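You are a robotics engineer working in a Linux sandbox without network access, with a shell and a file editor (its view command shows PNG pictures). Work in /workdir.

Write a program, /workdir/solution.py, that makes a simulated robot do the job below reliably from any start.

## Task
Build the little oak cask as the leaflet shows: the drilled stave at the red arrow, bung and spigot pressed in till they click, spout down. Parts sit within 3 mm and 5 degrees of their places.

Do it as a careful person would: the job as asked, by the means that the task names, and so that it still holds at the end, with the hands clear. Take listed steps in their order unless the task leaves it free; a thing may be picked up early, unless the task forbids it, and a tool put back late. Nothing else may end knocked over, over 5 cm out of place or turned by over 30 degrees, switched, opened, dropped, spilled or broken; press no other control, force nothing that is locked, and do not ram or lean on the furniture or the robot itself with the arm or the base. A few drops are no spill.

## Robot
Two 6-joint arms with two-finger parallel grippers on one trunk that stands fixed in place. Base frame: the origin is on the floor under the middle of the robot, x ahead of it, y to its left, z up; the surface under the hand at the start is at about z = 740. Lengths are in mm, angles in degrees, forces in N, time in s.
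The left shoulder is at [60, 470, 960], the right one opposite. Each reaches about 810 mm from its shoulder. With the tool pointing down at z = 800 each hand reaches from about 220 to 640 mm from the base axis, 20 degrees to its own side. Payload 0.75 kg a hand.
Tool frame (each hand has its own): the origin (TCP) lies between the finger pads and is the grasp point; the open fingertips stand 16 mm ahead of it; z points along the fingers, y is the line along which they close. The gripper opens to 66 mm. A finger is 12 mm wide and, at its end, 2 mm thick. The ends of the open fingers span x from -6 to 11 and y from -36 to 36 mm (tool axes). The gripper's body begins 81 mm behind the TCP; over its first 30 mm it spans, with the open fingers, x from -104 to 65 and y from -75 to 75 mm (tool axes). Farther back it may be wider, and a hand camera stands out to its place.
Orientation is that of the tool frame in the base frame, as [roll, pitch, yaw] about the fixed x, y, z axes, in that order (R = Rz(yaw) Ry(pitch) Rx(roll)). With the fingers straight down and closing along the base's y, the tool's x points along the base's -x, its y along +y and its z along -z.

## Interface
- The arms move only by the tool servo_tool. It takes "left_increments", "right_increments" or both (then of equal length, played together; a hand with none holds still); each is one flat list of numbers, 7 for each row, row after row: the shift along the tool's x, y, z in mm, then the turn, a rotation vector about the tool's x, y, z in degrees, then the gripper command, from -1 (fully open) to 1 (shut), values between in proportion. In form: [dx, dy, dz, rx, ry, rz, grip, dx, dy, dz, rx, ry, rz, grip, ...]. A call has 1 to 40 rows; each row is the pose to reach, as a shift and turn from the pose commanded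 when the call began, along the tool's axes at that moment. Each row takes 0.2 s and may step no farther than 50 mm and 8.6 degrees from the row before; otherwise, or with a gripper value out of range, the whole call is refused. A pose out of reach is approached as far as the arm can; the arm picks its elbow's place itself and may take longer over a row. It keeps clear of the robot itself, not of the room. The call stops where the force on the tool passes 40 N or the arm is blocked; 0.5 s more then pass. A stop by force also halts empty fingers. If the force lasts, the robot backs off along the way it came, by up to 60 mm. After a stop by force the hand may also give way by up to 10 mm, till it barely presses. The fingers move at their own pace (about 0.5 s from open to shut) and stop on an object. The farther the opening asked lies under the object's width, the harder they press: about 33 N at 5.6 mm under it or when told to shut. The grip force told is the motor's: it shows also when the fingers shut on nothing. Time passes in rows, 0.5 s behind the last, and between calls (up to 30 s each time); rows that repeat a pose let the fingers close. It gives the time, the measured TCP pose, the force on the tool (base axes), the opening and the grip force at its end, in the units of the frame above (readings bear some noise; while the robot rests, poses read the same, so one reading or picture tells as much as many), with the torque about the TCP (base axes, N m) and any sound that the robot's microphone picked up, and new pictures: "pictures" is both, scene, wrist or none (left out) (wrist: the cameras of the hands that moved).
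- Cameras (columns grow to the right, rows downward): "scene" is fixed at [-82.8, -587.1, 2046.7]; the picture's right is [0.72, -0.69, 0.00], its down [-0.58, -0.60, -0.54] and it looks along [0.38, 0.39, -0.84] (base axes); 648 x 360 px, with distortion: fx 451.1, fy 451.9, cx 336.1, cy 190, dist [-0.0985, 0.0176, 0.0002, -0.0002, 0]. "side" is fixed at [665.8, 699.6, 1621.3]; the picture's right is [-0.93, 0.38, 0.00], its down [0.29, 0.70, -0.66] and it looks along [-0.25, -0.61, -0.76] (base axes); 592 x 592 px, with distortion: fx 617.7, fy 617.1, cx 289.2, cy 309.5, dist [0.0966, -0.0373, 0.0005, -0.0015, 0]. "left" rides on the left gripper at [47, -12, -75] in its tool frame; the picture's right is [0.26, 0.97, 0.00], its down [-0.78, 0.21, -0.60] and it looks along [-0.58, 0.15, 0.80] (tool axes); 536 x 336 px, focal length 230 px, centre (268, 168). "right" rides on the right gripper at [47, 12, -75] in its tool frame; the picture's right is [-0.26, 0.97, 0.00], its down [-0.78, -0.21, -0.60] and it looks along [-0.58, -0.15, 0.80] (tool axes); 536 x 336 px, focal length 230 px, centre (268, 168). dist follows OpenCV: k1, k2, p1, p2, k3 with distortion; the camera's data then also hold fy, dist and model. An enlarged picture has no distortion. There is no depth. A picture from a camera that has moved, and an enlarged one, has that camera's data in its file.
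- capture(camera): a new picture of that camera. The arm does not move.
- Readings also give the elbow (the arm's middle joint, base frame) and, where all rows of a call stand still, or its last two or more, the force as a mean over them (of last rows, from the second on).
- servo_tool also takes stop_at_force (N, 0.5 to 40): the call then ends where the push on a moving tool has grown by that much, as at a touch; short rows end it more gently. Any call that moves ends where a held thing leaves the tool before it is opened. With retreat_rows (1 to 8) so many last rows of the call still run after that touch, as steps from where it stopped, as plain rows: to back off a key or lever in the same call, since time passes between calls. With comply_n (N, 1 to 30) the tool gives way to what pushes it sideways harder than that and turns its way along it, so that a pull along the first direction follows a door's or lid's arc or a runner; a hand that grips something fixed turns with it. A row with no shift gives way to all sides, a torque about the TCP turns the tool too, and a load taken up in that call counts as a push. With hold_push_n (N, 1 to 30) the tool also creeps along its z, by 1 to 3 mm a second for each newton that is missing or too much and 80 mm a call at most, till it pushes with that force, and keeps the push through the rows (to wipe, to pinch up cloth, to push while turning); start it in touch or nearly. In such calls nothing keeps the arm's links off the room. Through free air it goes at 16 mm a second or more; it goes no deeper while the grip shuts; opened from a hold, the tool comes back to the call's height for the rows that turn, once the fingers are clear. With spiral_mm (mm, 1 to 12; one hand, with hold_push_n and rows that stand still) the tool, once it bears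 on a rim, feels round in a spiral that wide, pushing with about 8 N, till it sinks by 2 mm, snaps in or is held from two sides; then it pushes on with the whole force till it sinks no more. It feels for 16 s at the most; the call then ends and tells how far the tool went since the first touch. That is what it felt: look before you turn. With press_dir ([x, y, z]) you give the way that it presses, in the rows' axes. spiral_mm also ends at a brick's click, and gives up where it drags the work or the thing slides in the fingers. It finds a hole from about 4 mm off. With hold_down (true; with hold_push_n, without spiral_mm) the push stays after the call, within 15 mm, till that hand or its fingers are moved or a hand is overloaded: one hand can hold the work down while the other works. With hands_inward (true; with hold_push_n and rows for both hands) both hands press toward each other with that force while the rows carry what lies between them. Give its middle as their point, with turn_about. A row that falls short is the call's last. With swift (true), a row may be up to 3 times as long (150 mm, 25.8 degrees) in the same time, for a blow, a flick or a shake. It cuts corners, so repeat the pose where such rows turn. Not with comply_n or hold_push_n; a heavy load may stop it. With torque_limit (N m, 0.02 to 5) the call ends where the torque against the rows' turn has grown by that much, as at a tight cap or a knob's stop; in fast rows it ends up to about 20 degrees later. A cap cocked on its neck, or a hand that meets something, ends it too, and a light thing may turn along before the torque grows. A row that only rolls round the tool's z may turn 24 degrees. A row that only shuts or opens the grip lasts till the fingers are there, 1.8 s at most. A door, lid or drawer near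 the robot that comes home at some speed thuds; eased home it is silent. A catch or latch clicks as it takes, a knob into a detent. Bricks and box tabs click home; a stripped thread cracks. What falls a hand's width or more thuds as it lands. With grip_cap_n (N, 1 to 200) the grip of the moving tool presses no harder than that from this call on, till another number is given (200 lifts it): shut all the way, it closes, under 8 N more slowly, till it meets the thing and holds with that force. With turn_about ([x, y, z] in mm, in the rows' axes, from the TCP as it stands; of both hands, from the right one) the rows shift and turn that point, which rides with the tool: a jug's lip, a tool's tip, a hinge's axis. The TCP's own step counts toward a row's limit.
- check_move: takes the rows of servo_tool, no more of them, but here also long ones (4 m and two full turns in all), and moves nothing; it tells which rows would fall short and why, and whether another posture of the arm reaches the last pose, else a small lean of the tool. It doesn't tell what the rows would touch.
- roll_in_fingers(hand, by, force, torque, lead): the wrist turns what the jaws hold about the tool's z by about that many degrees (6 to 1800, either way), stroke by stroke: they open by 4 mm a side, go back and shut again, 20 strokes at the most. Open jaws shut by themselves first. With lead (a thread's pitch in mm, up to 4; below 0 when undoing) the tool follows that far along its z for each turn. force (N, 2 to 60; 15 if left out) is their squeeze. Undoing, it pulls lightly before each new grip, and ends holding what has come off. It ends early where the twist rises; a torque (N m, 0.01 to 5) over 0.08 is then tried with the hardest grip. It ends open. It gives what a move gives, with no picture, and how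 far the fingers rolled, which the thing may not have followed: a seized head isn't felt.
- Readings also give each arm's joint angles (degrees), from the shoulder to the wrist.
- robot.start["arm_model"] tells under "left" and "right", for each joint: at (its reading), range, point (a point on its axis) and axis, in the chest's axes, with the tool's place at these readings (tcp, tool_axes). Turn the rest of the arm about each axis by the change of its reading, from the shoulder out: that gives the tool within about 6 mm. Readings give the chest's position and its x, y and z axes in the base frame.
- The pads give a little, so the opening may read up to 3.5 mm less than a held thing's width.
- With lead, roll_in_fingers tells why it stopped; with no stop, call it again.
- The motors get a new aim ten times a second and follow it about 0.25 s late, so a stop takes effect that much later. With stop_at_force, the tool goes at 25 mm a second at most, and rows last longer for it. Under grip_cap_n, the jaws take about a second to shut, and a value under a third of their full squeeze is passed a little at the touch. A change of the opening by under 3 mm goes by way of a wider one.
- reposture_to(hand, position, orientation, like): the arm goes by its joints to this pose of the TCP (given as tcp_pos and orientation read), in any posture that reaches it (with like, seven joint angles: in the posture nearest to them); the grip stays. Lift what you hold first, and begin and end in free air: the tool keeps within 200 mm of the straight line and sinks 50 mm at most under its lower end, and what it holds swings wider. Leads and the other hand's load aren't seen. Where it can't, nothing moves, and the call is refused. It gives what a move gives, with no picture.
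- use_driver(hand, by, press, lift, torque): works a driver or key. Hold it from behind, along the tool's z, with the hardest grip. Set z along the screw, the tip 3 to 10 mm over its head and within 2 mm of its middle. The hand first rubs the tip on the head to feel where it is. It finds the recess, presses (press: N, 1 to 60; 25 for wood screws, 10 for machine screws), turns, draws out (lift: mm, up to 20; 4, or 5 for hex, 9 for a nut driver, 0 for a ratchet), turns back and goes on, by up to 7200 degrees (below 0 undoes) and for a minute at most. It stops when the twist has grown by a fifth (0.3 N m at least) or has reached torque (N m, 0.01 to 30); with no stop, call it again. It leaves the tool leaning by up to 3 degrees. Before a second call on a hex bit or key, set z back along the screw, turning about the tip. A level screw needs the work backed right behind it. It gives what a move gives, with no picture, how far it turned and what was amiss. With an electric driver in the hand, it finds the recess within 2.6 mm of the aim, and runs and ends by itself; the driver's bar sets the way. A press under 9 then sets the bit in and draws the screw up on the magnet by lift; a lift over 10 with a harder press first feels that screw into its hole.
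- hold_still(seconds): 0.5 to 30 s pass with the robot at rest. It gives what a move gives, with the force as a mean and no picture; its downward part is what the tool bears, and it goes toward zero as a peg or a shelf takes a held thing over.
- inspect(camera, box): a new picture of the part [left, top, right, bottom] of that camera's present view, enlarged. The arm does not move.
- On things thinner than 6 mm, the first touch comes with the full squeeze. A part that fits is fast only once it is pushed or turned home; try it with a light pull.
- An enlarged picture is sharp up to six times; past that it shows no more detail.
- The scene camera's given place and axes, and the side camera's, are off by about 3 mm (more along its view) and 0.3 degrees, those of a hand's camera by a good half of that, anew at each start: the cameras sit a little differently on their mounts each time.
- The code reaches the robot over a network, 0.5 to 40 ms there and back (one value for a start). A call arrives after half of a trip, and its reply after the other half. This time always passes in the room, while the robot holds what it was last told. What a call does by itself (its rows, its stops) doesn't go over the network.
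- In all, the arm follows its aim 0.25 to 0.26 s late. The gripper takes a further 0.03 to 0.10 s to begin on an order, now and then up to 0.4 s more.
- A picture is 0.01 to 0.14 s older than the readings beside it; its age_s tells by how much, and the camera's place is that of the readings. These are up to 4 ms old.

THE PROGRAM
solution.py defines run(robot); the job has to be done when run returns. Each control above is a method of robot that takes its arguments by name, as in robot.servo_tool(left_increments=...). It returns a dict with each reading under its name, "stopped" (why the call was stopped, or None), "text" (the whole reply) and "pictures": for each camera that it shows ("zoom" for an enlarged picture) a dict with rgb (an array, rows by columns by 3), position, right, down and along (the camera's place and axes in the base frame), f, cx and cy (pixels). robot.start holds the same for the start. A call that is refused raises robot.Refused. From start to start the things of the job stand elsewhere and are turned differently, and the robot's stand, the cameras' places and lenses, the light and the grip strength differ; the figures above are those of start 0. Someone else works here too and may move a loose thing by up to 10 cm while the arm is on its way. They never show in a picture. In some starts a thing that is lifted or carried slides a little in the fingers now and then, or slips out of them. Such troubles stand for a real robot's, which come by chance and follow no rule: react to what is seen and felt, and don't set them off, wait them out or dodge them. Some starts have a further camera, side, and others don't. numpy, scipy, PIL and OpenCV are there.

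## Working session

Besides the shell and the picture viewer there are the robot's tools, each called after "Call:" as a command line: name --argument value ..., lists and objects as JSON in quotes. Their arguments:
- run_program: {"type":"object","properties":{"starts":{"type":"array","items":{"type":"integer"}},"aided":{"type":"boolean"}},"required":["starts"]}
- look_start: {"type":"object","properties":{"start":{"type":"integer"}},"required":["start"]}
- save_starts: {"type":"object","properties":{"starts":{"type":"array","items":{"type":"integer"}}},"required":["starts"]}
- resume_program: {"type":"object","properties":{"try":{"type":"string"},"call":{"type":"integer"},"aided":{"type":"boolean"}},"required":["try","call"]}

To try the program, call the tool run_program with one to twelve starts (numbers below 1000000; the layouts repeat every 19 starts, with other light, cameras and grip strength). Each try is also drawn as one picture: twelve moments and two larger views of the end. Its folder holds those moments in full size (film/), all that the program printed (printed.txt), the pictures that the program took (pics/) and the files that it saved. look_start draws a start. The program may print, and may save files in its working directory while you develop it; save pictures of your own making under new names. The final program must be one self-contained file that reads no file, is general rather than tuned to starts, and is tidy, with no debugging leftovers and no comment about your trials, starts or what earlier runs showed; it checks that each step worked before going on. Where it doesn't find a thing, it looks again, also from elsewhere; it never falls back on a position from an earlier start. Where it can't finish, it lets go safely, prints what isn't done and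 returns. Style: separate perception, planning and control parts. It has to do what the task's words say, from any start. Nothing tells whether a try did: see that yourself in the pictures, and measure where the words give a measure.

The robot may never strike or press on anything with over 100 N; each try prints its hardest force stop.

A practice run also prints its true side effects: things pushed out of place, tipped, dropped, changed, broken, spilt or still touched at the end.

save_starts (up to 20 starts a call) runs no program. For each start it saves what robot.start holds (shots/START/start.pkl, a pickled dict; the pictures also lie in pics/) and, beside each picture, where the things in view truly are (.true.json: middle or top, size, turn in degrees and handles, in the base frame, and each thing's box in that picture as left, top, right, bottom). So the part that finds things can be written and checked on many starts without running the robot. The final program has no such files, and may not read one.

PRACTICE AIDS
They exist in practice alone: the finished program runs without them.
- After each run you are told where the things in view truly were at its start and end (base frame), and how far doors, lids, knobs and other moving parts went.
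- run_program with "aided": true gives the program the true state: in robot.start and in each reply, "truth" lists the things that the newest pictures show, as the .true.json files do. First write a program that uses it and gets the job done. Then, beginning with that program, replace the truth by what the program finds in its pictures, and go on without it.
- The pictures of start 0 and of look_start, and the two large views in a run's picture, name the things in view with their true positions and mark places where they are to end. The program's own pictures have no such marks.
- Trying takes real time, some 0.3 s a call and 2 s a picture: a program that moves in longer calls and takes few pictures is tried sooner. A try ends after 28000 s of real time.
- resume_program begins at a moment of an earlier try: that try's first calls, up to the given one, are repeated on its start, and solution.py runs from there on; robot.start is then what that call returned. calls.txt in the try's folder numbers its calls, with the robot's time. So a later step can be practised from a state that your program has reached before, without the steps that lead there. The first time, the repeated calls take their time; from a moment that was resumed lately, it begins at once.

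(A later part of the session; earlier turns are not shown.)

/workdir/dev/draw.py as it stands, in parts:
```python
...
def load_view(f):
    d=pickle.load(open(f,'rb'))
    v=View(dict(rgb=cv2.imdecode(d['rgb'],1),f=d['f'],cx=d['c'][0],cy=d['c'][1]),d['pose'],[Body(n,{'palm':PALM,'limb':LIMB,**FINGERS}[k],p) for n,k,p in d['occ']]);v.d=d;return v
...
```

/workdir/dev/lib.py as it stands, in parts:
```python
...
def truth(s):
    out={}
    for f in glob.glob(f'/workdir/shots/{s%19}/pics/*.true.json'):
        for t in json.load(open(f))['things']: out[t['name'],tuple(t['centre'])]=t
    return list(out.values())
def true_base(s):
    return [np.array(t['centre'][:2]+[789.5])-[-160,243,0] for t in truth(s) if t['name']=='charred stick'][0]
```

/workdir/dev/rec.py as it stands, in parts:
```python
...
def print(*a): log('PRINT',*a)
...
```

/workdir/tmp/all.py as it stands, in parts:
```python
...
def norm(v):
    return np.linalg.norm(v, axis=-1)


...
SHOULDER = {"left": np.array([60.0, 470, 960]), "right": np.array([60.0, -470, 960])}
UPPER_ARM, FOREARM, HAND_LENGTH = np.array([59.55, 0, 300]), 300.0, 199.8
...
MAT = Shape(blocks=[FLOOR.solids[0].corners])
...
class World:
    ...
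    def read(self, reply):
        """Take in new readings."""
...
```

```bash
cd /workdir && cat dev/show.py dev/crop.py dev/lib.py dev/ck.py | head -120; timeout 60 python -u - <<'E'
exec(open('dev/lib.py').read());exec(open('dev/ck.py').read())
ims=[]
for k in (14,15,17,19,20,21):
    v=load_view(f'runs/027_start14/v{k:03d}.pkl')
    v=v[1] if isinstance(v,tuple) else v
    print(type(v))
    break
E
```

```text
# show.py run name v1 v2 ... : crops around a thing with its supposed outline
exec(open('/workdir/dev/lib.py').read())
run,name=sys.argv[1:3];ims=[];L=[]
for a in sys.argv[3:]:
    v=load_view(f'{run}/v{int(a):03d}.pkl');T=v.d['things']
    B=[Body(n,KIT if n=='kit' else LEAFLET if n=='leaflet' else KINDS[n].shape,p) for n,p,h in T]
    sel=[b for b,(n,p,h) in zip(B,T) if name=='all' and n not in('kit','leaflet') or n==name or (name=='held' and h)]
    g=np.clip(255*(v.rgb/255.)**0.7,0,255).astype(np.uint8);v.rgb=g
    sc=536/v.size[0]
    im=draw(v,sel,sc=sc*1.0,others=[b for b in B if b not in sel]) if os.environ.get('RAW') is None else cv2.resize(g[:,:,::-1],None,fx=sc,fy=sc)
    ims.append(im[:400]);L.append(f"{a} {v.d['name']}")
sheet(ims,3,labels=L)
# crop.py name  run:v run:v ... : enlarged crops around a thing, raw and with outline
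exec(open('/workdir/dev/lib.py').read())
name=sys.argv[1];ims=[];L=[];R=float(os.environ.get('R',45))
for a in sys.argv[2:]:
    run,k=a.split(':');v=load_view(f'runs/{run}/v{int(k):03d}.pkl');T=v.d['things']
    B=[Body(n,KIT if n=='kit' else LEAFLET if n=='leaflet' else KINDS[n].shape,p) for n,p,h in T]
    sel=[b for b,(n,p,h) in zip(B,T) if n==name or (name=='held' and h)]
    v.rgb=np.clip(255*(v.rgb/255.)**0.7,0,255).astype(np.uint8)
    px=v.project(ball(sel[0].centre,R));lo,hi=px.min(0),px.max(0);sc=300/(hi-lo).max();c=(lo+hi)/2*sc
    for im in (draw(v,sel,sc=sc,others=[b for b in B if b not in sel]),):
        im=cv2.getRectSubPix(im,(300,300),tuple(map(float,c)));ims.append(im);L.append(a[-9:]+' '+v.d['name'])
sheet(ims,5,labels=L)
import os
os.environ['OPENBLAS_NUM_THREADS']='1'
import glob,pickle,time,sys,json
exec(compile(''.join(open(f).read() for f in sorted(glob.glob('/workdir/src/*.py'))),'/workdir/tmp/all.py','exec'))
open('/workdir/tmp/all.py','w').write(''.join(open(f).read() for f in sorted(glob.glob('/workdir/src/*.py'))))
np.set_printoptions(precision=2,suppress=True,linewidth=170)
exec(open('/workdir/dev/draw.py').read())
def truth(s):
    out={}
    for f in glob.glob(f'/workdir/shots/{s%19}/pics/*.true.json'):
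        for t in json.load(open(f))['things']: out[t['name'],tuple(t['centre'])]=t
    return list(out.values())
def true_base(s):
    return [np.array(t['centre'][:2]+[789.5])-[-160,243,0] for t in truth(s) if t['name']=='charred stick'][0]
# load a checkpoint offline (needs dev/lib.py)
_s=open('/workdir/dev/rec.py').read();exec(_s[_s.index('def restore'):_s.index('def run(')])
def load_ck(f):
    ck=pickle.load(open(f,'rb'));start=pickle.load(open(os.path.dirname(f)+'/start.pkl','rb'))
    class R: pass
    r=R();r.start=start;J=Job(r);restore(J,ck);return J
def moves(run): return [[np.array(x) if isinstance(x,list) else x for x in json.loads(l)] for l in open(run+'/moves.txt')]
<class '__main__.View'>
```

```bash
cd /workdir && ls runs/027_start14/pics/*.png | sed -n 14,40p | tr '\n' ' '; timeout 60 python -u - <<'E'
from PIL import Image
import glob
fs=sorted(glob.glob('/workdir/runs/027_start14/pics/*.png'))
sel=[f for f in fs if 43<int(f.split('/')[-1][:3])<70][:9]
print(sel)
W=Image.new('RGB',(1620,1020))
for k,f in enumerate(sel):
    im=Image.open(f);im.thumbnail((540,340));W.paste(im,(540*(k%3),340*(k//3)))
W.save('/workdir/tmp/m.png')
E
```

```text
runs/027_start14/pics/027_zoom.png runs/027_start14/pics/029_right.png runs/027_start14/pics/032_right.png runs/027_start14/pics/039_right.png runs/027_start14/pics/044_right.png runs/027_start14/pics/047_right.png runs/027_start14/pics/052_right.png runs/027_start14/pics/054_right.png runs/027_start14/pics/057_right.png runs/027_start14/pics/059_zoom.png runs/027_start14/pics/060_zoom.png runs/027_start14/pics/064_zoom.png runs/027_start14/pics/067_zoom.png runs/027_start14/pics/069_zoom.png runs/027_start14/pics/072_zoom.png runs/027_start14/pics/074_zoom.png runs/027_start14/pics/077_zoom.png runs/027_start14/pics/079_zoom.png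 runs/027_start14/pics/080_zoom.png runs/027_start14/pics/083_right.png runs/027_start14/pics/085_right.png runs/027_start14/pics/088_right.png runs/027_start14/pics/090_right.png runs/027_start14/pics/093_right.png runs/027_start14/pics/095_right.png runs/027_start14/pics/098_zoom.png runs/027_start14/pics/099_zoom.png ['/workdir/runs/027_start14/pics/044_right.png', '/workdir/runs/027_start14/pics/047_right.png', '/workdir/runs/027_start14/pics/052_right.png', '/workdir/runs/027_start14/pics/054_right.png', '/workdir/runs/027_start14/pics/057_right.png', '/workdir/runs/027_start14/pics/059_zoom.png', '/workdir/runs/027_start14/pics/060_zoom.png', '/workdir/runs/027_start14/pics/064_zoom.png', '/workdir/runs/027_start14/pics/067_zoom.png']
```

View /workdir/tmp/m.png

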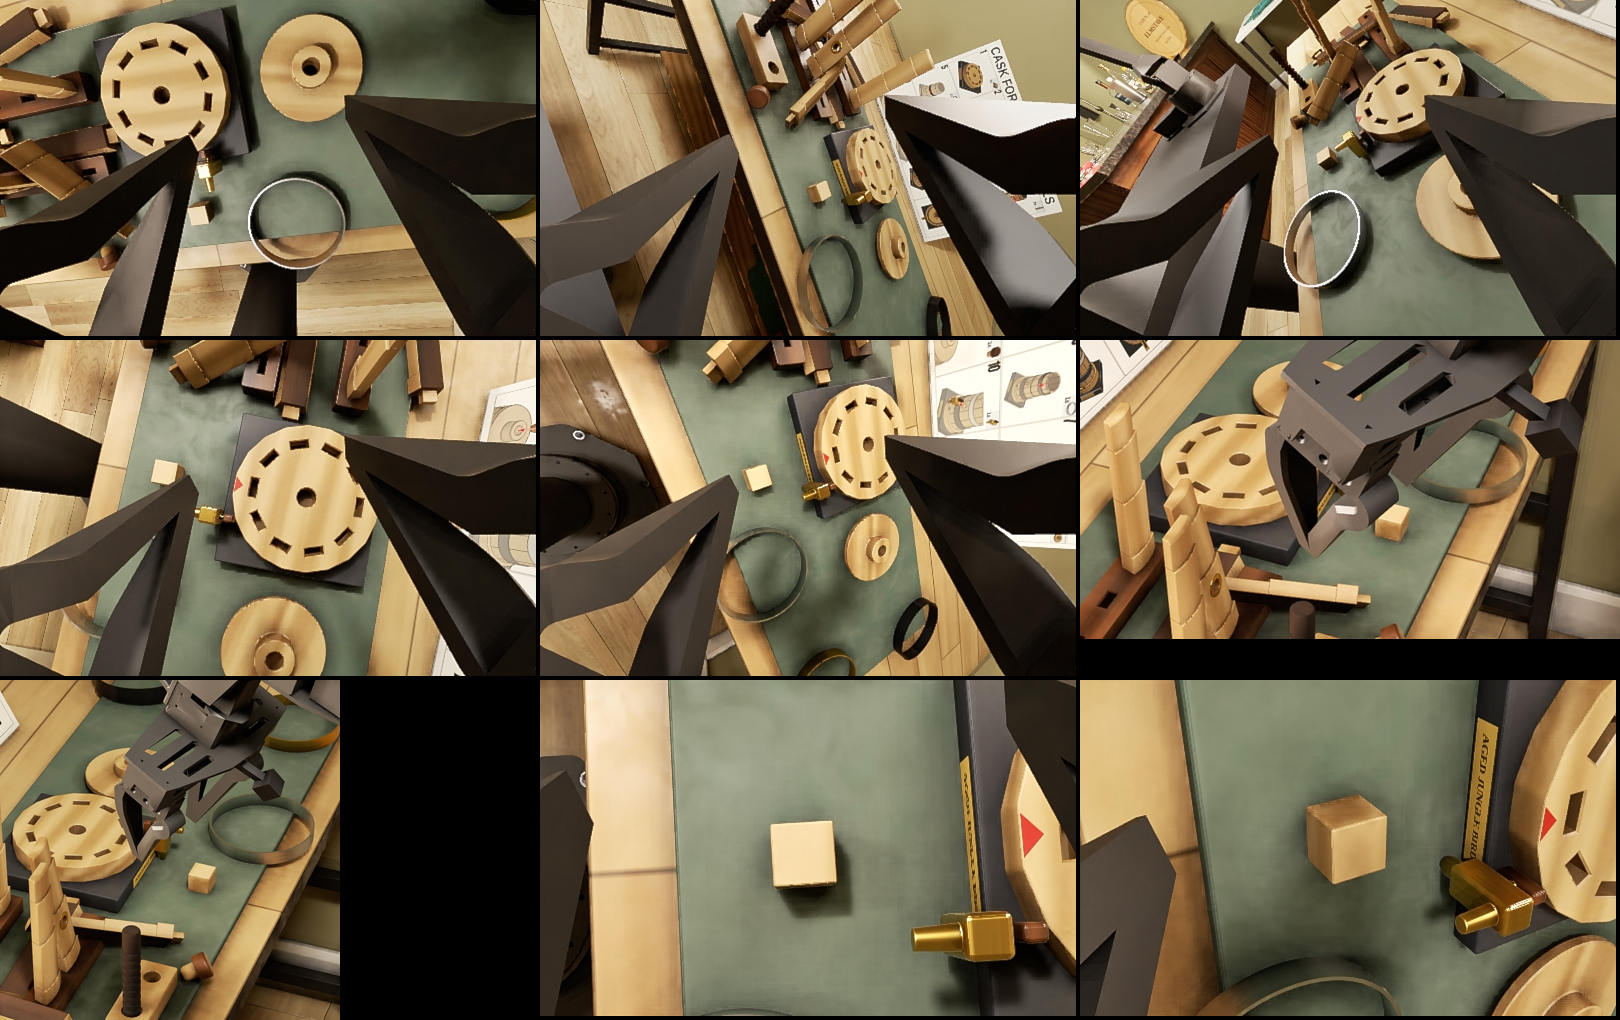

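```bash
cd /workdir && grep -E "STATE|shove|READY|PRINT|take" runs/027_start28/log.txt | cut -c1-200; grep -E "take |PRINT|shove|drag" runs/026_start66/log.txt | head -16| cut -c1-200; ls -d runs/*_start47 runs/*_start28 runs/*_start9; for r in runs/*_start47 runs/*_start9; do echo $r; grep -E "take stave@\[ ?1[5-9]|END|built|Not done" $r/log.txt | cut -c1-180; done; timeout 60 python -u - <<'E'
exec(open('dev/lib.py').read())
for s in range(19):
    T=[t for t in truth(s) if 'stave' in t['name']]
    b=true_base(s)
    d=sorted([(round(min(norm(np.array(t['centre'][:2])-sh[:2]) for sh in SHOULDER.values())),[round(x) for x in np.array(t['centre'])-b]) for t in T],reverse=True)
    print(s,b[:2],d[:3])
print(MAT.corners.max(0),MAT.corners.min(0),HAND_LENGTH)
E
```

```text
  21   39.0     5  take stave@[188. 203. -18.] G(left,w36,o55,c1.1,f-1,p[ 8. -1. 41.],y[-0.15 -0.99  0.05],z[-0.98  0.16  0.14])
  43   79.0     8  STATE stave@[172. 119. -45.] 52.978401239409635 None
  43   79.0    14  shove stave@[172. 119. -45.] T(left,p[ -1. -19. 171.],s[ -0.  12. -41.],z[-0.76  0.65 -0.07])
  59  115.6    15  STATE stave@[163.  99. -44.] 54.40495635743061 None
  59  115.6    18  PRINT Setback: no way.
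  65  124.9    19  STATE stave@[164.  97. -46.] 54.03647556338453 None
  65  124.9    20  PRINT Setback: no way.
  71  131.4    21  STATE stave@[163.  98. -46.] 54.454066457860584 None
  71  131.4    23  PRINT Setback: no way.
  77  137.3    24  STATE stave@[163.  99. -45.] 54.5686479858048 None
  77  137.3    25  PRINT Setback: no way.
  83  148.3    26  STATE stave@[163.  99. -43.] 54.607625356417174 None
  83  148.3    27  PRINT Setback: no way.
  89  157.6    28  STATE stave@[163.  99. -44.] 54.52810748646105 None
  89  157.6    31  PRINT Setback: no way.
  95  171.4    32  STATE stave@[163.  98. -43.] 54.547662843825094 None
  95  171.4    34  PRINT Setback: no way.
 101  185.7    35  STATE stave@[163.  98. -43.] 54.63476721464273 None
 101  185.7    40  shove stave@[163.  98. -43.] T(left,p[ -4. -12. 159.],s[ -1.  16. -50.],z[-0.71  0.68 -0.18])
 117  216.1    41  STATE stave@[154.  49. -42.] 65.29774540515088 None
 117  216.1    42  PRINT Setback: no way.
 123  225.1    43  STATE stave@[155.  48. -42.] 64.87051678795059 None
 123  225.1    46  PRINT Setback: no way.
 129  237.2    48  STATE stave@[154.  48. -42.] 65.06666549793661 None
 129  237.2    51  shove stave@[154.  48. -42.] T(left,p[ -1.  -9. 172.],s[ -0.  -2. -44.],z[-0.66  0.61 -0.43])
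 145  275.9    53  STATE stave@[151.  30. -42.] 67.94148709273239 G(right,w38,o57,c2.8,f-1,p[13.  0.  8.],y[ 0.22 -0.97  0.05],z[-0.68 -0.11  0.73])
 145  275.9    53  take stave@[151.  30. -42.] G(right,w38,o57,c2.8,f-1,p[13.  0.  8.],y[ 0.22 -0.97  0.05],z[-0.68 -0.11  0.73])
 153  286.2    54  READY
  71  172.9    43  take stick@[-160.  243.   23.] G(left,w17,o35,c0.0,f13,p[ 0.  2. 62.],y[-1.  0.  0.],z[-0.   -0.71 -0.71])
  86  207.3    52  PRINT Setback: the stick has slid in the fingers.
 122  275.2    71  take tap stave@[-70. 190.  47.] G(right,w15,o33,c0.0,f198,p[ 0.  0. 58.],y[1. 0. 0.],z[ 0.   -0.87 -0.5 ])
 159  337.8    86  take stave@[ 36. 191.  44.] G(left,w33,o51,c0.2,f445,p[  2.   0. 137.],y[0. 1. 0.],z[-0.71  0.   -0.71])
 203  437.4   101  take stave@[-70. 244.  47.] G(left,w12,o30,c1.1,f264,p[-1.  0. 86.],y[1. 0. 0.],z[ 0.   -0.5  -0.87])
 272  524.6   122  take stave@[-103.  346.  -15.] G(left,w36,o54,c0.2,f176,p[ 7.  0. 28.],y[0. 1. 0.],z[-0.87  0.    0.5 ])
 321  620.4   148  take stave@[  3. 213. -16.] G(left,w36,o54,c0.2,f155,p[ 2.  0. 28.],y[-0. -1.  0.],z[0.87 0.   0.5 ])
 368  706.5   166  take stave@[186. 203. -19.] G(left,w36,o54,c0.2,f174,p[ 8.  0. 29.],y[0. 1. 0.],z[-0.97  0.    0.26])
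 414  811.3   200  take stave@[-88. 439. -26.] G(left,w36,o54,c0.2,f241,p[ 8.  0. 58.],y[0. 1. 0.],z[-1.  0. -0.])
 465  893.6   223  take stave@[ 88. 299. -33.] G(left,w18,o36,c0.9,f25,p[-3.  0. -8.],y[0. 1. 0.],z[1. 0. 0.])
 516 1000.5   261  take stave@[-101.  450.  -42.] G(left,w34,o53,c0.8,f-1,p[-4. -0. 82.],y[-0.05  1.   -0.03],z[ 1.    0.05 -0.02])
 580 1111.3   289  drag stave@[173. 115. -43.] T(left,p[ 8.  0. 63.],s[ -1.  12. -21.],z[-0.6   0.78 -0.17])
 598 1147.4   298  drag stave@[173. 114. -43.] T(left,p[ 8. -0. 58.],s[ -0.  11. -21.],z[-0.71  0.71  0.  ])
 616 1176.2   305  shove stave@[173. 114. -46.] T(left,p[ -2. -33.  96.],s[ -1.  23. -10.],z[-0.76  0.65 -0.01])
 635 1211.3   312  drag stave@[180. 106. -44.] T(left,p[  5.  -0. 109.],s[ -0.  -7. -17.],z[-0.67  0.73  0.11])
 655 1248.3   319  drag stave@[180. 106. -43.] T(left,p[ 8.  0. 53.],s[ -0.  -2. -20.],z[-0.69  0.71 -0.12])
runs/011_start9
runs/018_start9
runs/022_start28
runs/023_start47
runs/027_start28
runs/023_start47
 363  710.1   153  take stave@[186. 203. -19.] G(left,w36,o54,c0.2,f56,p[ 8.  0. 29.],y[0. 1. 0.],z[-0.97  0.    0.26])
 653 1400.6   364  take stave@[159.  48. -42.] G(right,w38,o51,c4.2,f-1,p[11. -1.  3.],y[ 0.03 -1.   -0.09],z[-0.73 -0.09  0.68])
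1174 2633.2   624  END 266 MB 4767 s {'capture': (289, 376), 'reposture_to': (2, 2), 'servo_tool': (586, 2967), 'inspect': (297, 489)} 2 2 {'OPENBLAS_NUM_THREADS': '1', 'OMP_NUM_TH
runs/011_start9
runs/018_start9
 249  660.3    35  END 232 MB
0 [518. -20.] [(704, [121, 90, -36]), (633, [154, 328, -34]), (608, [110, 274, -26])]
1 [568.  30.] [(688, [165, 296, -28]), (657, [107, 210, -24]), (627, [95, 269, -30])]
2 [518.  30.] [(680, [119, 81, -32]), (643, [149, 229, -34]), (565, [88, 294, -34])]
3 [518. -70.] [(699, [127, 157, 0]), (591, [-73, 91, -24]), (559, [82, 395, -34])]
4 [518.  30.] [(665, [131, 131, -10]), (616, [138, 283, -40]), (582, [124, 449, -30])]
5 [518.  30.] [(645, [125, 164, -38]), (638, [165, 303, -38]), (567, [76, 250, -18])]
6 [518.  80.] [(671, [212, 428, -44]), (651, [193, 369, -40]), (605, [128, 238, -38])]
7 [518. -70.] [(666, [183, 358, -28]), (658, [179, 377, -42]), (657, [93, 183, -34])]
8 [518.  30.] [(711, [184, 135, -10]), (709, [231, 273, -44]), (544, [53, 254, -14])]
9 [468. -70.] [(731, [184, 111, -20]), (683, [186, 203, -18]), (564, [34, 190, 46])]
10 [468. -20.] [(625, [185, 293, -38]), (613, [139, 214, -34]), (602, [133, 227, -20])]
11 [518.  30.] [(677, [185, 229, -42]), (675, [203, 301, -34]), (563, [83, 284, -34])]
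12 [518.  30.] [(686, [179, 185, -32]), (629, [150, 278, -34]), (623, [156, 336, -34])]
13 [518. -70.] [(708, [161, 197, -28]), (685, [205, 366, -40]), (623, [63, 199, -24])]
14 [568. -20.] [(671, [105, 216, -34]), (647, [34, 136, 46]), (632, [121, 424, -40])]
15 [568.  30.] [(650, [106, 227, -34]), (621, [34, 136, 46]), (594, [85, 401, -14])]
16 [518.  30.] [(707, [185, 145, 16]), (687, [223, 346, -40]), (642, [183, 413, -44])]
17 [518. -20.] [(634, [165, 372, -36]), (609, [60, 169, -14]), (570, [65, 263, -16])]
18 [518. -20.] [(695, [162, 176, 6]), (674, [189, 302, -40]), (651, [80, 124, -24])]
[108.7 409.7 -39.3] [-199.7 -409.7  -49.3] 199.8
```

```bash
cd /workdir && sed -n 300,452p src/g2_grips.py; cat src/g1_plan.py
```

```text
            found = []
            for batch in cheapest_first(own + onward, 150, most):
                found += [Grip(poses[k], widths[k], own[k] + cost, hand, families[k], opening, way_out)
                          for k, cost, opening, way_out in zip(batch, *self._open_hand(
                              hand, tools[batch], spans[batch], thing, obstacles, (18, 12, 7))) if np.isfinite(cost)]
                if len(found) > 30:
                    break
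            ways += found
        return ways

    def placings(self, hand, thing, grips, seat, slack=0.0, most=120):
        """For each grip, the best way in which this hand can seat the part with it, or None.

        slack is how much of the usual margins may be given up.
        """
        spins = KINDS[thing.name].spins
        held = (spins[:, None] @ np.array([grip.pose for grip in grips])).reshape(-1, 4, 4)
        widths, costs = np.tile([(grip.width, grip.cost) for grip in grips], (len(spins), 1)).T
        obstacles = [body.grown(-slack) for body in self.planner.room([thing])] + [STAND]
        coming = [seat.at(seat.engage + 3) @ held, seat.at(seat.engage + 3, 1) @ held,
                  seat.at(seat.engage + 20, 1) @ held]
        costs = (costs + norm(held[:, :3, 3] - seat.tip) / 250
                 + self.strain_at(hand, *coming, seat.at(seat.shorts[-1]) @ held, slack=slack))
        by_grip = costs.reshape(len(spins), -1)
        by_grip[by_grip > np.sort(by_grip, 0)[:5][-1]] = np.inf
        for tools in coming:
            live = np.flatnonzero(np.isfinite(costs))
            room = hand_clearance(tools[live], widths[live], obstacles)
            costs[live] += np.where(room < 3, np.inf, 0.08 * np.maximum(6 - room, 0))
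        best = [None] * len(grips)
        for rank, short in enumerate(seat.shorts):
            live = [k for k in np.argsort(costs) if np.isfinite(costs[k]) and not best[k % len(grips)]][:most]
            found = self._open_hand(hand, seat.at(short) @ held[live], widths[live],
                                    Body("", thing.shape, seat.at(short)), obstacles, (12, 7), slack) if live else ()
            for k, cost, opening, way_out in zip(live, *found):
                cost, j = cost + costs[k] + 0.5 * rank, k % len(grips)
                if cost < (best[j].cost if best[j] else np.inf):
                    best[j] = Placing(cost, spins[k // len(grips)], short, opening, way_out)
        return best

    def ways_to_seat(self, thing, seat):
        """The grips, one of each family, from which a hand can seat the part; if need be, with slimmer margins."""
        grips = KINDS[thing.name].grips
        for slack in SLACKS:
            ways = [replace(grip, hand=hand, cost=placing.cost) for hand in HANDS
                    for grip, placing in zip(grips, self.placings(hand, thing, grips, seat, slack)) if placing]
            if len(ways) > 1:
                break
        return ways

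    def _meeting_strain(self, shape, grip):
        tools = self.meetings @ pose(-shape.centre) @ grip.pose
        joints = backward(grip.hand, tools) - self.world.state[self.world.arm_slots[grip.hand]][OFFSET]
        return strain(joints) + np.where(room_to_move(joints) > 8, 0, np.inf)

    @staticmethod
    def _room_between(giver, takers):
        """How far each taker's hand stays from the giver's, as the one comes and the other leaves."""
        tools, openings = np.array([grip.pose for grip in takers]), np.array([grip.width + 16 for grip in takers])
        return np.min([hand_clearance(tools @ pose(-b * Z), openings,
                                      hand_bodies("", giver.pose @ pose(-a * Z), giver.width + 14))
                       for a, b in ((0, 0), (0, 30), (30, 0))], 0)

    def meeting(self, thing, giver, taker, strains):
        """The pose at which the part can pass from one grip to the other, or None."""
        planner, world = self.planner, self.world
        x, y, z = world.on_kit(self.meetings)[:, :3, 3].T
        costs = strains + z / 140 + np.maximum(TABLE_EDGE + 120 - x, 0) / 50 + np.maximum(120 - np.hypot(x, y), 0) / 80
        parts = self.meetings[[k for k in np.argsort(costs)[:30] if np.isfinite(costs[k])]] @ pose(-thing.shape.centre)
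        obstacles = planner.room([thing])
        for grip, back in itertools.product((giver, taker), (0, STAND_OFF)):
            if len(parts):
                joints = world.posture(grip.hand, parts @ grip.pose @ pose(-back * Z))
                parts = parts[(room_to_move(joints) > JOINT_MARGIN) & (clearance(thing.shape, parts, obstacles) > 24)
                              & (planner.arm_clearance(grip.hand, joints, obstacles, FULL_OPENING, False) > 20)]
        for part in parts:
            giving = arm_bodies(giver.hand, *world.reach(giver.hand, world.posture(giver.hand, part @ giver.pose)), 40)
            taking = world.posture(taker.hand, part @ taker.pose @ pose(np.outer([0, -STAND_OFF], Z)))
            if (planner.arm_clearance(taker.hand, taking, giving[3:], FULL_OPENING, False).min() > 20
                    and clearance(LIMB, planner.forearms(taker.hand, taking), giving).min() > 24):
                return part
        return None

    def _passes(self, thing, givers, takers):
        """Yield (cost, giver, taker, strains) for the pairs of grips that may meet."""
        reach = {}

        def strains_of(grip):
            if id(grip) not in reach:
                reach[id(grip)] = self._meeting_strain(thing.shape, grip)
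            return reach[id(grip)]

        for giver in givers:
            others = [taker for taker in takers if taker.hand != giver.hand]
            for taker, room in zip(others, self._room_between(giver, others) if others else ()):
                if room > 12:
                    strains = strains_of(giver) + strains_of(taker)
                    count = np.isfinite(strains).sum()
                    if count:
                        yield HAND_OVER_COST + 0.08 * (FAR - room) + 1 / count + strains.min(), giver, taker, strains

    def chain(self, thing, firsts, lasts):
        """The cheapest row of grips from one of the firsts to a family of the lasts.

        Returns (cost, first grip, the grip that takes over from it or None, where they meet) or None.
        """
        kind, last_cost = KINDS[thing.name], {(grip.hand, grip.family): grip.cost for grip in lasts}
        direct = [(grip.cost + last_cost[grip.hand, grip.family], grip, None, None)
                  for grip in firsts if (grip.hand, grip.family) in last_cost]
        best = min(direct, key=lambda plan: plan[0], default=None)
        if not firsts or not lasts or (best and best[0] < 2.5 + min(g.cost for g in firsts) + min(last_cost.values())):
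            return best
        for most in (10, 30):
            takers = [replace(grip, pose=spin @ grip.pose) for grip in varied(lasts, most) for spin in kind.spins[::3]]
            found = self._best_pass(thing, varied(firsts, most), takers)
            if found or best:
                return min(filter(None, (best, found)), key=lambda plan: plan[0])
        return self._best_pass(thing, varied(firsts, 10), self._middles(thing, takers))

    def _middles(self, thing, lasts):
        """Some firm grips, each with the cost of one or two passes from it to a last; a high one if there are none."""
        firm = [replace(grip, hand=hand) for hand in HANDS for grip in KINDS[thing.name].all_grips() if grip.cost < 0.25]
        middles = [firm[k] for k in self.planner.random.permutation(len(firm))[:140]]
        onward = {id(grip): 16.0 for grip in middles}
        for _ in range(2):
            for cost, last, middle, strains in self._passes(thing, varied(lasts, 12), middles):
                if np.isfinite(strains).sum() > 3:
                    onward[id(middle)] = min(onward[id(middle)], cost + last.cost)
            lasts = [replace(grip, cost=grip.cost + onward[id(grip)]) for grip in middles]
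        return lasts

    def _best_pass(self, thing, givers, takers):
        plans = [(giver.cost + cost + taker.cost, giver, taker, strains)
                 for cost, giver, taker, strains in self._passes(thing, givers, takers)]
        for cost, giver, taker, strains in sorted(plans, key=lambda plan: plan[0])[:25]:
            part = self.meeting(thing, giver, taker, strains)
            if part is not None:
                return cost, giver, taker, part
        return None


def varied(grips, most):
    """The cheapest grips of each hand, leaving out those much like a cheaper one."""
    chosen = []
    for hand in HANDS:
        own = [grip for grip in grips if grip.hand == hand]
        if own:
            places = apply(np.array([grip.pose for grip in own]), np.array([0 * X, -50 * Z, 30 * X])).reshape(-1, 9)
            chosen += [own[k] for k in distinct(places, -np.array([grip.cost for grip in own]), 24, most)]
    return chosen


# ======================================================================================


# ======================================================================================
# Planning: clearances, routes and viewpoints.
# ======================================================================================

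FAR = 25.0
TRAVEL_CLEARANCE, ARM_MARGIN = 14.0, 15.0
JOINT_COST = np.array([1, 1, 1, 0.5, 0.6, 0.35])
REST = {"left": np.array([-15.0, -30, 105, 0, 85, 0]), "right": np.array([15.0, -30, 105, 0, 85, 0])}
SHOWING = {"left": np.array([-42.0, -3, 103, 0, 58, 0]), "right": np.array([42.0, -3, 103, 0, 58, 0])}


def clearance(shape, poses, obstacles, far=FAR):
    """For each pose of a shape, its least distance from the obstacles, up to far."""
    least = np.full(len(poses), far)
    middles = apply(poses, shape.centre)
    for obstacle in obstacles:
        margin = obstacle.margin
        near = np.flatnonzero(norm(middles - obstacle.centre) - margin < shape.radius + obstacle.shape.radius + far)
        if not len(near):
            continue
        relative = inv(obstacle.pose) @ poses[near]
        for piece in shape.bulk:
            centres = apply(relative, piece.centre)
            for solid in obstacle.shape.bulk:
                close = (solid.distance(centres) - margin < piece.radius + least[near]) & (least[near] > -6 - margin)
                if close.any():
                    found = solid.distance(apply(relative[close], piece.skin)).min(1) - margin
                    least[near[close]] = np.minimum(least[near[close]], found)
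    return least


def hand_clearance(tools, opening, obstacles):
    """The room around a hand at each pose; its body has to keep farther off than its fingers."""
    fingers = [clearance(FINGERS[side], tools @ pose(np.multiply.outer(side * opening / 2, Y)), obstacles)
               for side in (1, -1)]
    return np.min([*fingers, clearance(PALM, tools, obstacles, FAR + 6) - 6], 0)


class Planner:
    def __init__(self, world):
        self.world = world
        self.random = np.random.default_rng(1)
        self.unseen_height = STAVE_HEIGHT

    def room(self, without=()):
        """The floor, and then everything else that is in nobody's hand."""
        kit = self.world.kit
        return [Body("floor", FLOOR, kit.pose), Body("fixtures", FIXTURES, kit.pose), Body("walls", WALLS, kit.pose),
                *[thing for thing in self.world.things if thing.holder is None and thing not in (kit, *without)]]

    def other_arm(self, hand):
        """The other arm and what that holds."""
        return [body.grown(ARM_MARGIN) for body in self.world.arm(OTHER[hand])] + self.world.held_by(OTHER[hand])

    def surroundings(self, hand):
        return self.room() + self.other_arm(hand)

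    def forearms(self, hand, joints):
        return arm_bodies(hand, *self.world.reach(hand, joints), 0)[3].pose

    def arm_clearance(self, hand, joints, obstacles, opening=None, laden=True):
        """The room around the arm and what it holds, in each of these postures."""
        world = self.world
        opening = world.opening[hand] if opening is None else opening
        tools = world.reach(hand, joints)[0]
        gaps = [hand_clearance(tools, opening, obstacles + [STAND]),
                clearance(LIMB, self.forearms(hand, joints), obstacles, FAR + 10) - 10]
        gaps += [clearance(thing.shape, tools @ inv(world.tool(hand)) @ thing.pose, obstacles + [STAND])
                 for thing in world.held_by(hand) if laden]
        return np.min(gaps, 0)

    def headroom(self, hand, joints):
        """How far the hand and what it holds stay above the height that unseen things may reach."""
        world = self.world
        bodies = hand_bodies(hand, world.tool(hand), FULL_OPENING) + world.held_by(hand)
        corners = np.vstack([apply(inv(world.tool(hand)) @ body.pose, body.shape.corners) for body in bodies])
        return apply(world.reach(hand, joints)[0], corners)[..., 2].min(-1) - world.kit.pose[2, 3] - self.unseen_height

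    def line(self, hand, tools):
        """Postures that lead the tool straight through these poses, or None if there are none."""
        steps = []
        for a, b in zip([self.world.tool(hand), *tools], tools):
            mm, degrees = gap(a, b)
            count = int(max(mm / 12, degrees / 4)) + 1
            steps += list(nudged(a, np.outer(np.arange(1, count + 1) / count, twist_between(a, b))))
        joints = np.vstack([self.world.joints[hand], self.world.posture(hand, np.array(steps))])
        smooth = np.abs(np.diff(joints, axis=0)).max() < 25
        return joints[1:] if smooth and room_to_move(joints[1:]).min() > -4 else None

    def route(self, hand, goal, opening=None):
        """Postures that lead to the goal clear of everything, or None."""
        start, obstacles = self.world.joints[hand], self.surroundings(hand)
        ends = np.array([start, goal])
        tight = np.minimum(self.arm_clearance(hand, ends, obstacles, opening), TRAVEL_CLEARANCE) - 1.5
        end_tools, low = self.world.reach(hand, ends)[0], self.headroom(hand, ends) - 6

        def passable(a, b):
            steps = np.linspace(a, b, int(np.abs((b - a) * JOINT_COST).sum() / 2.5) + 3)
            away = norm(self.world.reach(hand, steps)[0][:, None, :3, 3] - end_tools[:, :3, 3])
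            away = np.maximum(away - 15, 0)
            return ((self.headroom(hand, steps) >= np.minimum((low + away / 3).min(1), 0)).all()
                    and (self.arm_clearance(hand, steps, obstacles, opening)
                         >= np.minimum((tight + away / 5).min(1), TRAVEL_CLEARANCE)).all())

        if passable(start, goal):
            return ends[1:]
        backed = [pose(up * Z) @ tool @ pose(-back * Z) for tool in end_tools
                  for up, back in ((0, 50), (50, 0), (120, 0), (50, 70), (200, 0), (120, 120))]
        between = start + self.random.random((40, 1)) * (goal - start)
        between += self.random.normal([0, -18, 0, 0, 0, 0], [12, 14, 18, 20, 20, 25], (40, 6))
        stops = np.vstack([self.world.posture(hand, np.array(backed)), between, REST[hand]])
        stops = np.clip(stops, JOINT_LOW, JOINT_HIGH)
        stops = np.vstack([ends, stops[self.arm_clearance(hand, stops, obstacles, opening) >= tight.min()]])
        costs, known = norm((stops[:, None] - stops) * JOINT_COST) + 5, set()
        costs[0, 1] = costs[1, 0] = np.inf
        for _ in range(150):
            before = dijkstra(costs, indices=1, return_predecessors=True)[1]
            if before[0] < 0:
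                break
            way = [0]
            while way[-1] != 1:
                way.append(before[way[-1]])
            for a, b in zip(way, way[1:]):
                if (a, b) not in known and not passable(stops[a], stops[b]):
                    costs[a, b] = costs[b, a] = np.inf
                    break
                known.add((a, b))
            else:
                return stops[way[1:]]
        return None

    def way_out(self, hand, count=60):
        """The straight move that gains the arm most room, or None if it has room enough."""
        world, obstacles = self.world, self.surroundings(hand)
        ways = 70 * unit(self.random.normal(size=(count, 3)) + Z)
        joints = world.posture(hand, pose(np.multiply.outer([0, 0.1, 0.25, 0.45, 0.7, 1], ways)) @ world.tool(hand))
        room = self.arm_clearance(hand, joints.reshape(-1, 6), obstacles).reshape(-1, count)
        worth = 2 * room[1:].min(0) + room.mean(0) + 5 * np.minimum(room_to_move(joints).min(0), 0)
        return ways[worth.argmax()] if room[0, 0] < TRAVEL_CLEARANCE else None

    def viewpoint(self, hand, points, known, scenery, obstacles, distances, elevations, opening=FULL_OPENING):
        """The posture from which the hand's camera adds most to what is known of the points.

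        known holds each point's information matrix. Returns (posture, gain) or None.
        """
        world, count = self.world, 3500
        weight = 1 / np.trace(known, axis1=1, axis2=2)
        targets = points[self.random.choice(len(points), count, p=weight / weight.sum())]
        steep = np.radians(self.random.uniform(*elevations, count))[:, None]
        looks = heading(self.random.uniform(-180, 180, count)) * np.cos(steep) - Z * np.sin(steep)
        eyes = targets - looks * self.random.uniform(*distances, count)[:, None]
        in_picture = np.c_[self.random.uniform([-0.3, -0.5], [0.5, -0.05], (count, 2)), np.ones(count)]
        cameras = frame(eyes, looks, self.random.normal(size=(count, 3))) @ inv(frame(0 * Z, in_picture, Y))
        joints = world.posture(hand, cameras @ inv(world.mount(hand)))
        usable = np.flatnonzero((room_to_move(joints) > 5) & (np.abs(joints[:, 3]) < 115))
        usable = usable[self.headroom(hand, joints[usable]) > 0][:300]
        joints, cameras = joints[usable], cameras[usable]
        local = apply(inv(cameras), points)
        seen = (np.abs(local[..., :2]) < local[..., 2:] * [1.05, 0.66]).all(-1)
        own = hand_bodies(hand, inv(world.mount(hand)), opening)[1:]
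        own += [Body(hand, thing.shape, inv(world.camera(hand)) @ thing.pose) for thing in world.held_by(hand)]
        seen[seen] = ~hidden_by(own, np.zeros(3), local[seen], 2.0)
        eyes, spots = np.broadcast_arrays(cameras[:, None, :3, 3], points)
        seen[seen] = ~hidden_by(scenery, eyes[seen], spots[seen])
        gains = (np.linalg.slogdet(known + bearing_information(eyes, spots) * seen[..., None, None])[1]
                 - np.linalg.slogdet(known)[1]).mean(1)
        effort = norm((joints - world.joints[hand]) * JOINT_COST)
        order = np.argsort(-gains * (1 - effort / 900))
        for batch in np.array_split(order, 8):
            if len(batch):
                free = batch[self.arm_clearance(hand, joints[batch], obstacles, opening) >= FAR]
                if len(free):
                    return joints[free[0]], gains[free[0]]
        return None


def bearing_information(eyes, points):
    """What a look from each eye tells of each point's place, in units of a look from 300 mm."""
    rays = points - eyes
    across = np.eye(3) - unit(rays)[..., None] * unit(rays)[..., None, :]
    return across * (300 / np.maximum(norm(rays), 150))[..., None, None] ** 2
```

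```bash
cd /workdir && sed -n 1,215p src/j_skills.py
```

```text
# ======================================================================================
# Control: taking a part up, passing it on, seating it, pressing on it and laying it down.
# ======================================================================================

AFTER_A_CARRY = doubt([1.2, 0.4, 1.2], [1, 2, 1])
AFTER_A_TOUCH = doubt([0.3, 0.15, 0.3], [0.3, 0.6, 0.3])
SEATING_FORCES, KEEPING_FORCE, DRAGGING_FORCE, MOST_FORCE = (5, 9, 13), 1.0, 4.0, 28
MOST_PECKS, MOST_NUDGES = 24, 7


class Hands:
    def __init__(self, eyes):
        self.eyes, self.mover, self.world = eyes, eyes.mover, eyes.world

    def grip_on(self, thing):
        """The grip by which a part is held now."""
        hand = thing.holder
        return Grip(inv(thing.pose) @ self.world.tool(hand), self.world.opening[hand] + 1.5, hand=hand)

    def arm_at(self, hand, tools, opening):
        """The room that an arm needs for these poses of its tool."""
        return [body.grown(ARM_MARGIN / 2) for tool in tools
                for body in arm_bodies(hand, *self.world.reach(hand, self.world.posture(hand, tool)), opening)]

    def _close_on(self, thing, grip):
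        """Come to a grip from a stand-off, looking on the way, and shut the fingers."""
        hand, world, mover = grip.hand, self.world, self.mover

        def tool_at(distance):
            tool = thing.pose @ grip.pose
            return pose(distance * (-tool[:3, 2] if grip.way_out is None else grip.way_out)) @ tool

        if not thing.holder:
            mover.make_room(hand, tool_at(STAND_OFF), tool_at(0))
        mover.go_to(hand, tool_at(STAND_OFF), FULL_OPENING)
        planned = tool_at(0)
        world.loosen(thing, doubt(1.5, 1.5))
        if thing.holder and not self.eyes.glance(hand, thing, AS_EXPECTED):
            raise Lost(thing)
        if not thing.holder and thing not in self.eyes.look(hand, [thing], sure=AS_EXPECTED)[1]:
            raise Setback(f"the {thing.name} isn't to be seen")
        if lie_apart(planned, tool_at(0), *((15, 12) if thing.holder else (5, 6))):
            raise Setback(f"the {thing.name} has shifted")
        mover.slide(hand, tool_at(22), opening=grip.opening)
        self.eyes.look(hand, [thing])
        if gap(tool_at(22), world.tool(hand))[0] > 2.5:
            mover.land(hand, tool_at(40), tool_at(22))
        mover.slide(hand, tool_at(0), pace=8, in_touch=True)
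        width = mover.grip(hand, SHUT)
        if not min(grip.width - 5, 5) < width < max(grip.width + 5, 42 * (grip.family < 0)):
            self._let_go_of(grip, tool_at(STAND_OFF))
            raise Lost(thing, "wasn't gripped as planned")

    def _let_go_of(self, grip, stand_off):
        self.mover.ease(grip.hand)
        self.mover.grip(grip.hand, max(grip.opening, self.world.opening[grip.hand] + 6))
        self.mover.back_off(grip.hand, (stand_off - self.world.tool(grip.hand))[:3, 3])

    def take(self, thing, grip):
        hand, world = grip.hand, self.world
        self._close_on(thing, grip)
        start = world.tool(hand)
        askew = np.abs(grip.pose[:3, 1]).max() < 0.999 and grip.family < 0
        world.put(thing, thing.pose, IN_A_NEW_GRIP + askew * doubt(2, 8), hand)
        self.mover.back_off(hand, 30 * Z)
        if (world.tool(hand) - start)[2, 3] < 20 and self.mover.force(hand) < 14:
            self.mover.back_off(hand, 32 * Z)
        if (world.tool(hand) - start)[2, 3] < 16:
            self.mover.slide(hand, start, pace=6, in_touch=True)
            world.put(thing, thing.pose, doubt(3, 3))
            self._let_go_of(grip, pose(STAND_OFF * grip.way_out) @ start)
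            raise Lost(thing, "doesn't come up")
        if not self.eyes.find_in_hand(thing):
            raise Lost(thing)

    def pass_on(self, thing, taker, meeting):
        """Give a part from the hand that holds it to the other."""
        giver, world, mover = thing.holder, self.world, self.mover
        tool = meeting @ inv(thing.pose) @ world.tool(giver)
        mover.make_room(giver, tool)
        mover.go_to(giver, tool)
        world.loosen(thing, AFTER_A_CARRY)
        if not self.eyes.glance(giver, thing, AS_EXPECTED) and not self.eyes.find_in_hand(thing):
            raise Lost(thing)
        if lie_apart(meeting @ taker.pose, thing.pose @ taker.pose, 25, 14):
            raise Setback(f"the {thing.name} has slid in the fingers")
        self._close_on(thing, replace(taker, opening=min(taker.width + 18, FULL_OPENING)))
        world.put(thing, thing.pose, IN_A_NEW_GRIP, taker.hand)
        mover.grip(giver, world.opening[giver] + 16)
        mover.back_off(giver, -STAND_OFF * world.tool(giver)[:3, 2])
        if thing in self.eyes.look(giver, [thing], sure=CLEARLY)[1]:
            self.eyes.look(taker.hand, [thing])
        elif not self.eyes.find_in_hand(thing):
            raise Lost(thing)

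    def lay_down(self, thing, tool):
        """Lower a held part till the tool has this pose, and let it go."""
        hand, world, mover = thing.holder, self.world, self.mover
        mover.make_room(hand, tool)
        mover.go_to(hand, pose(50 * Z) @ tool)
        mover.slide(hand, tool, pace=6, in_touch=True)
        mover.grip(hand, world.opening[hand] + 14)
        world.put(thing, thing.pose, doubt(4, 6))
        mover.back_off(hand, STAND_OFF * unit(Z / 2 - tool[:3, 2]))

    def slide_to_middle(self, hand, seat):
        """Centre a part that has play in its seat, and that the hand has hold of, by sight."""
        thing, world, offset = seat.thing, self.world, 0 * X
        for attempt in range(MOST_NUDGES):
            world.put(thing, pose(offset / 2) @ thing.pose, doubt([2, 2, 0.3], 0.2))
            looks = [self.eyes.look_closely(camera, [thing], spots_on(thing), sure=CLEARLY)
                     for camera in (OTHER[hand], *self.eyes.fixed)]
            offset = (seat.at(0) - thing.pose)[:3, 3] * [1, 1, 0]
            if not any(thing in found for _, found in looks) or norm(offset) < 0.8 + 0.12 * attempt:
                return
            self.mover.lean(hand, pose(offset) @ world.tool(hand), thing.centre, KEEPING_FORCE * seat.inward)

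    def centre(self, seat, grip):
        """Take hold of a part in its seat, centre it and let it go again."""
        thing, tool = seat.thing, seat.thing.pose @ grip.pose
        avoid = self.arm_at(grip.hand, (tool, pose(STAND_OFF * grip.way_out) @ tool), FULL_OPENING)
        first_finds(self.eyes.studies(thing, OTHER[grip.hand], spots_on(thing), avoid=avoid), 1)
        self._close_on(thing, grip)
        try:
            self.slide_to_middle(grip.hand, seat)
        finally:
            self._let_go_of(grip, pose(STAND_OFF * grip.way_out) @ self.world.tool(grip.hand))

    def _come_to_touch(self, thing, touch, short):
        """Bring shut fingertips so far short of a touch, looking on the way. Returns the tool's pose at the touch."""
        hand, mover, way = touch.hand, self.mover, thing.pose[:3, :3] @ touch.way

        def tool_at(distance, back=0.0):
            return pose(-distance * way) @ thing.pose @ touch.pose @ pose(-back * Z)

        mover.make_room(hand, tool_at(14, STAND_OFF), tool_at(0))
        mover.go_to(hand, tool_at(14, STAND_OFF), FULL_OPENING)
        self.eyes.look(hand, [thing])
        mover.grip(hand, SHUT)
        mover.slide(hand, tool_at(14))
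        self.eyes.look(hand)
        mover.land(hand, tool_at(14), tool_at(short))
        return tool_at(0)

    def press(self, thing, touch, forces):
        """Press on a part harder and harder, unless the work gives way. Returns whether it has clicked."""
        hand, world, mover = touch.hand, self.world, self.mover
        tool, clicks = self._come_to_touch(thing, touch, 3), mover.clicks
        point, (way, shift) = apply(thing.pose, touch.point), [touch.way, touch.shift] @ thing.pose[:3, :3].T
        mover.lean(hand, tool, point, forces[0] * way)
        for force in forces:
            has_given_way = (world.tool(hand) - pose(shift) @ tool)[:3, 3] @ way > 8
            if (mover.clicks > clicks or has_given_way or mover.force(hand) > MOST_FORCE
                    or not mover.lean(hand, pose(shift) @ tool, point, force * way)):
                break
        mover.ease(hand)
        mover.back_off(hand, -14 * way)
        mover.back_off(hand, -STAND_OFF * world.tool(hand)[:3, 2])
        world.put(thing, pose(0.7 * shift) @ thing.pose, doubt(2, 2))
        return mover.clicks > clicks

    def shove(self, thing, touch):
        """Set the fingertips down beside a lying part and push it along, as far as it goes lightly."""
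        hand, world, mover = touch.hand, self.world, self.mover
        tool, shift = self._come_to_touch(thing, touch, 0), thing.pose[:3, :3] @ touch.shift
        try:
            for goal in pose(np.outer([0.35, 0.7, 1], shift)) @ tool:
                mover.slide(hand, goal, pace=5, in_touch=True)
                if gap(goal, world.tool(hand))[0] > 9:
                    break
        finally:
            gone = (world.tool(hand) - tool)[:3, 3] * [1, 1, 0]
            likely = shoved(world, thing, apply(thing.pose, touch.point)[None], gone[None])[0]
            world.put(thing, likely, doubt([8, 8, 3], [4, 4, 9]))
            mover.back_off(hand, 0.6 * STAND_OFF * unit(Z - 0.5 * tool[:3, 2]) - 5 * unit(shift))

    def drag(self, thing, touch):
        """Press the fingertips lightly on top of a lying part and draw it along."""
        hand, world, mover = touch.hand, self.world, self.mover
        tool, shift = self._come_to_touch(thing, touch, 4), thing.pose[:3, :3] @ touch.shift
        point = apply(thing.pose, touch.point)
        mover.lean(hand, tool, point, -DRAGGING_FORCE * Z)
        start = world.tool(hand)
        for goal in pose(np.outer([0.35, 0.7, 1], shift)) @ tool:
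            has_run = mover.lean(hand, goal, point, DRAGGING_FORCE * (0.4 * unit(shift) - Z))
            if not has_run or gap(goal, world.tool(hand))[0] > 9:
                break
        gone = (world.tool(hand) - start)[:3, 3] * [1, 1, 0]
        world.put(thing, pose(0.9 * gone) @ thing.pose, doubt([8, 8, 2], [4, 4, 7]))
        mover.back_off(hand, 0.6 * STAND_OFF * unit(Z - 0.5 * tool[:3, 2]))


class Insertion:
    """Brings a held part into its seat: by sight up to the mouth, and from there by touch."""

    def __init__(self, hands, thing, seat, placing):
        self.hands, self.eyes, self.mover, self.world = hands, hands.eyes, hands.mover, hands.world
        self.thing, self.seat, self.placing, self.hand = thing, seat, placing, thing.holder
        self.hosts = [seat.host] if seat.on else []
        self.studies, self.clicks_before = iter(()), self.mover.clicks

    def run(self, has_failed_before):
        """Returns whether the part went in and has been let go."""
        seat = self.seat
        views = self.line_up()
        if (has_failed_before or seat.clicking) and self.eyes.check_ends(self.thing, views):
            raise Setback(f"the {self.thing.name} is the other way round")
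        if self.enter():
            if seat.has_play or (self.press_home() if seat.clicking else self.ease_home()):
                self.let_go()
                return True
            self.mover.ease(self.hand)
            self.mover.back_off(self.hand, -(seat.engage + 6 - self.height()) * seat.inward)
```

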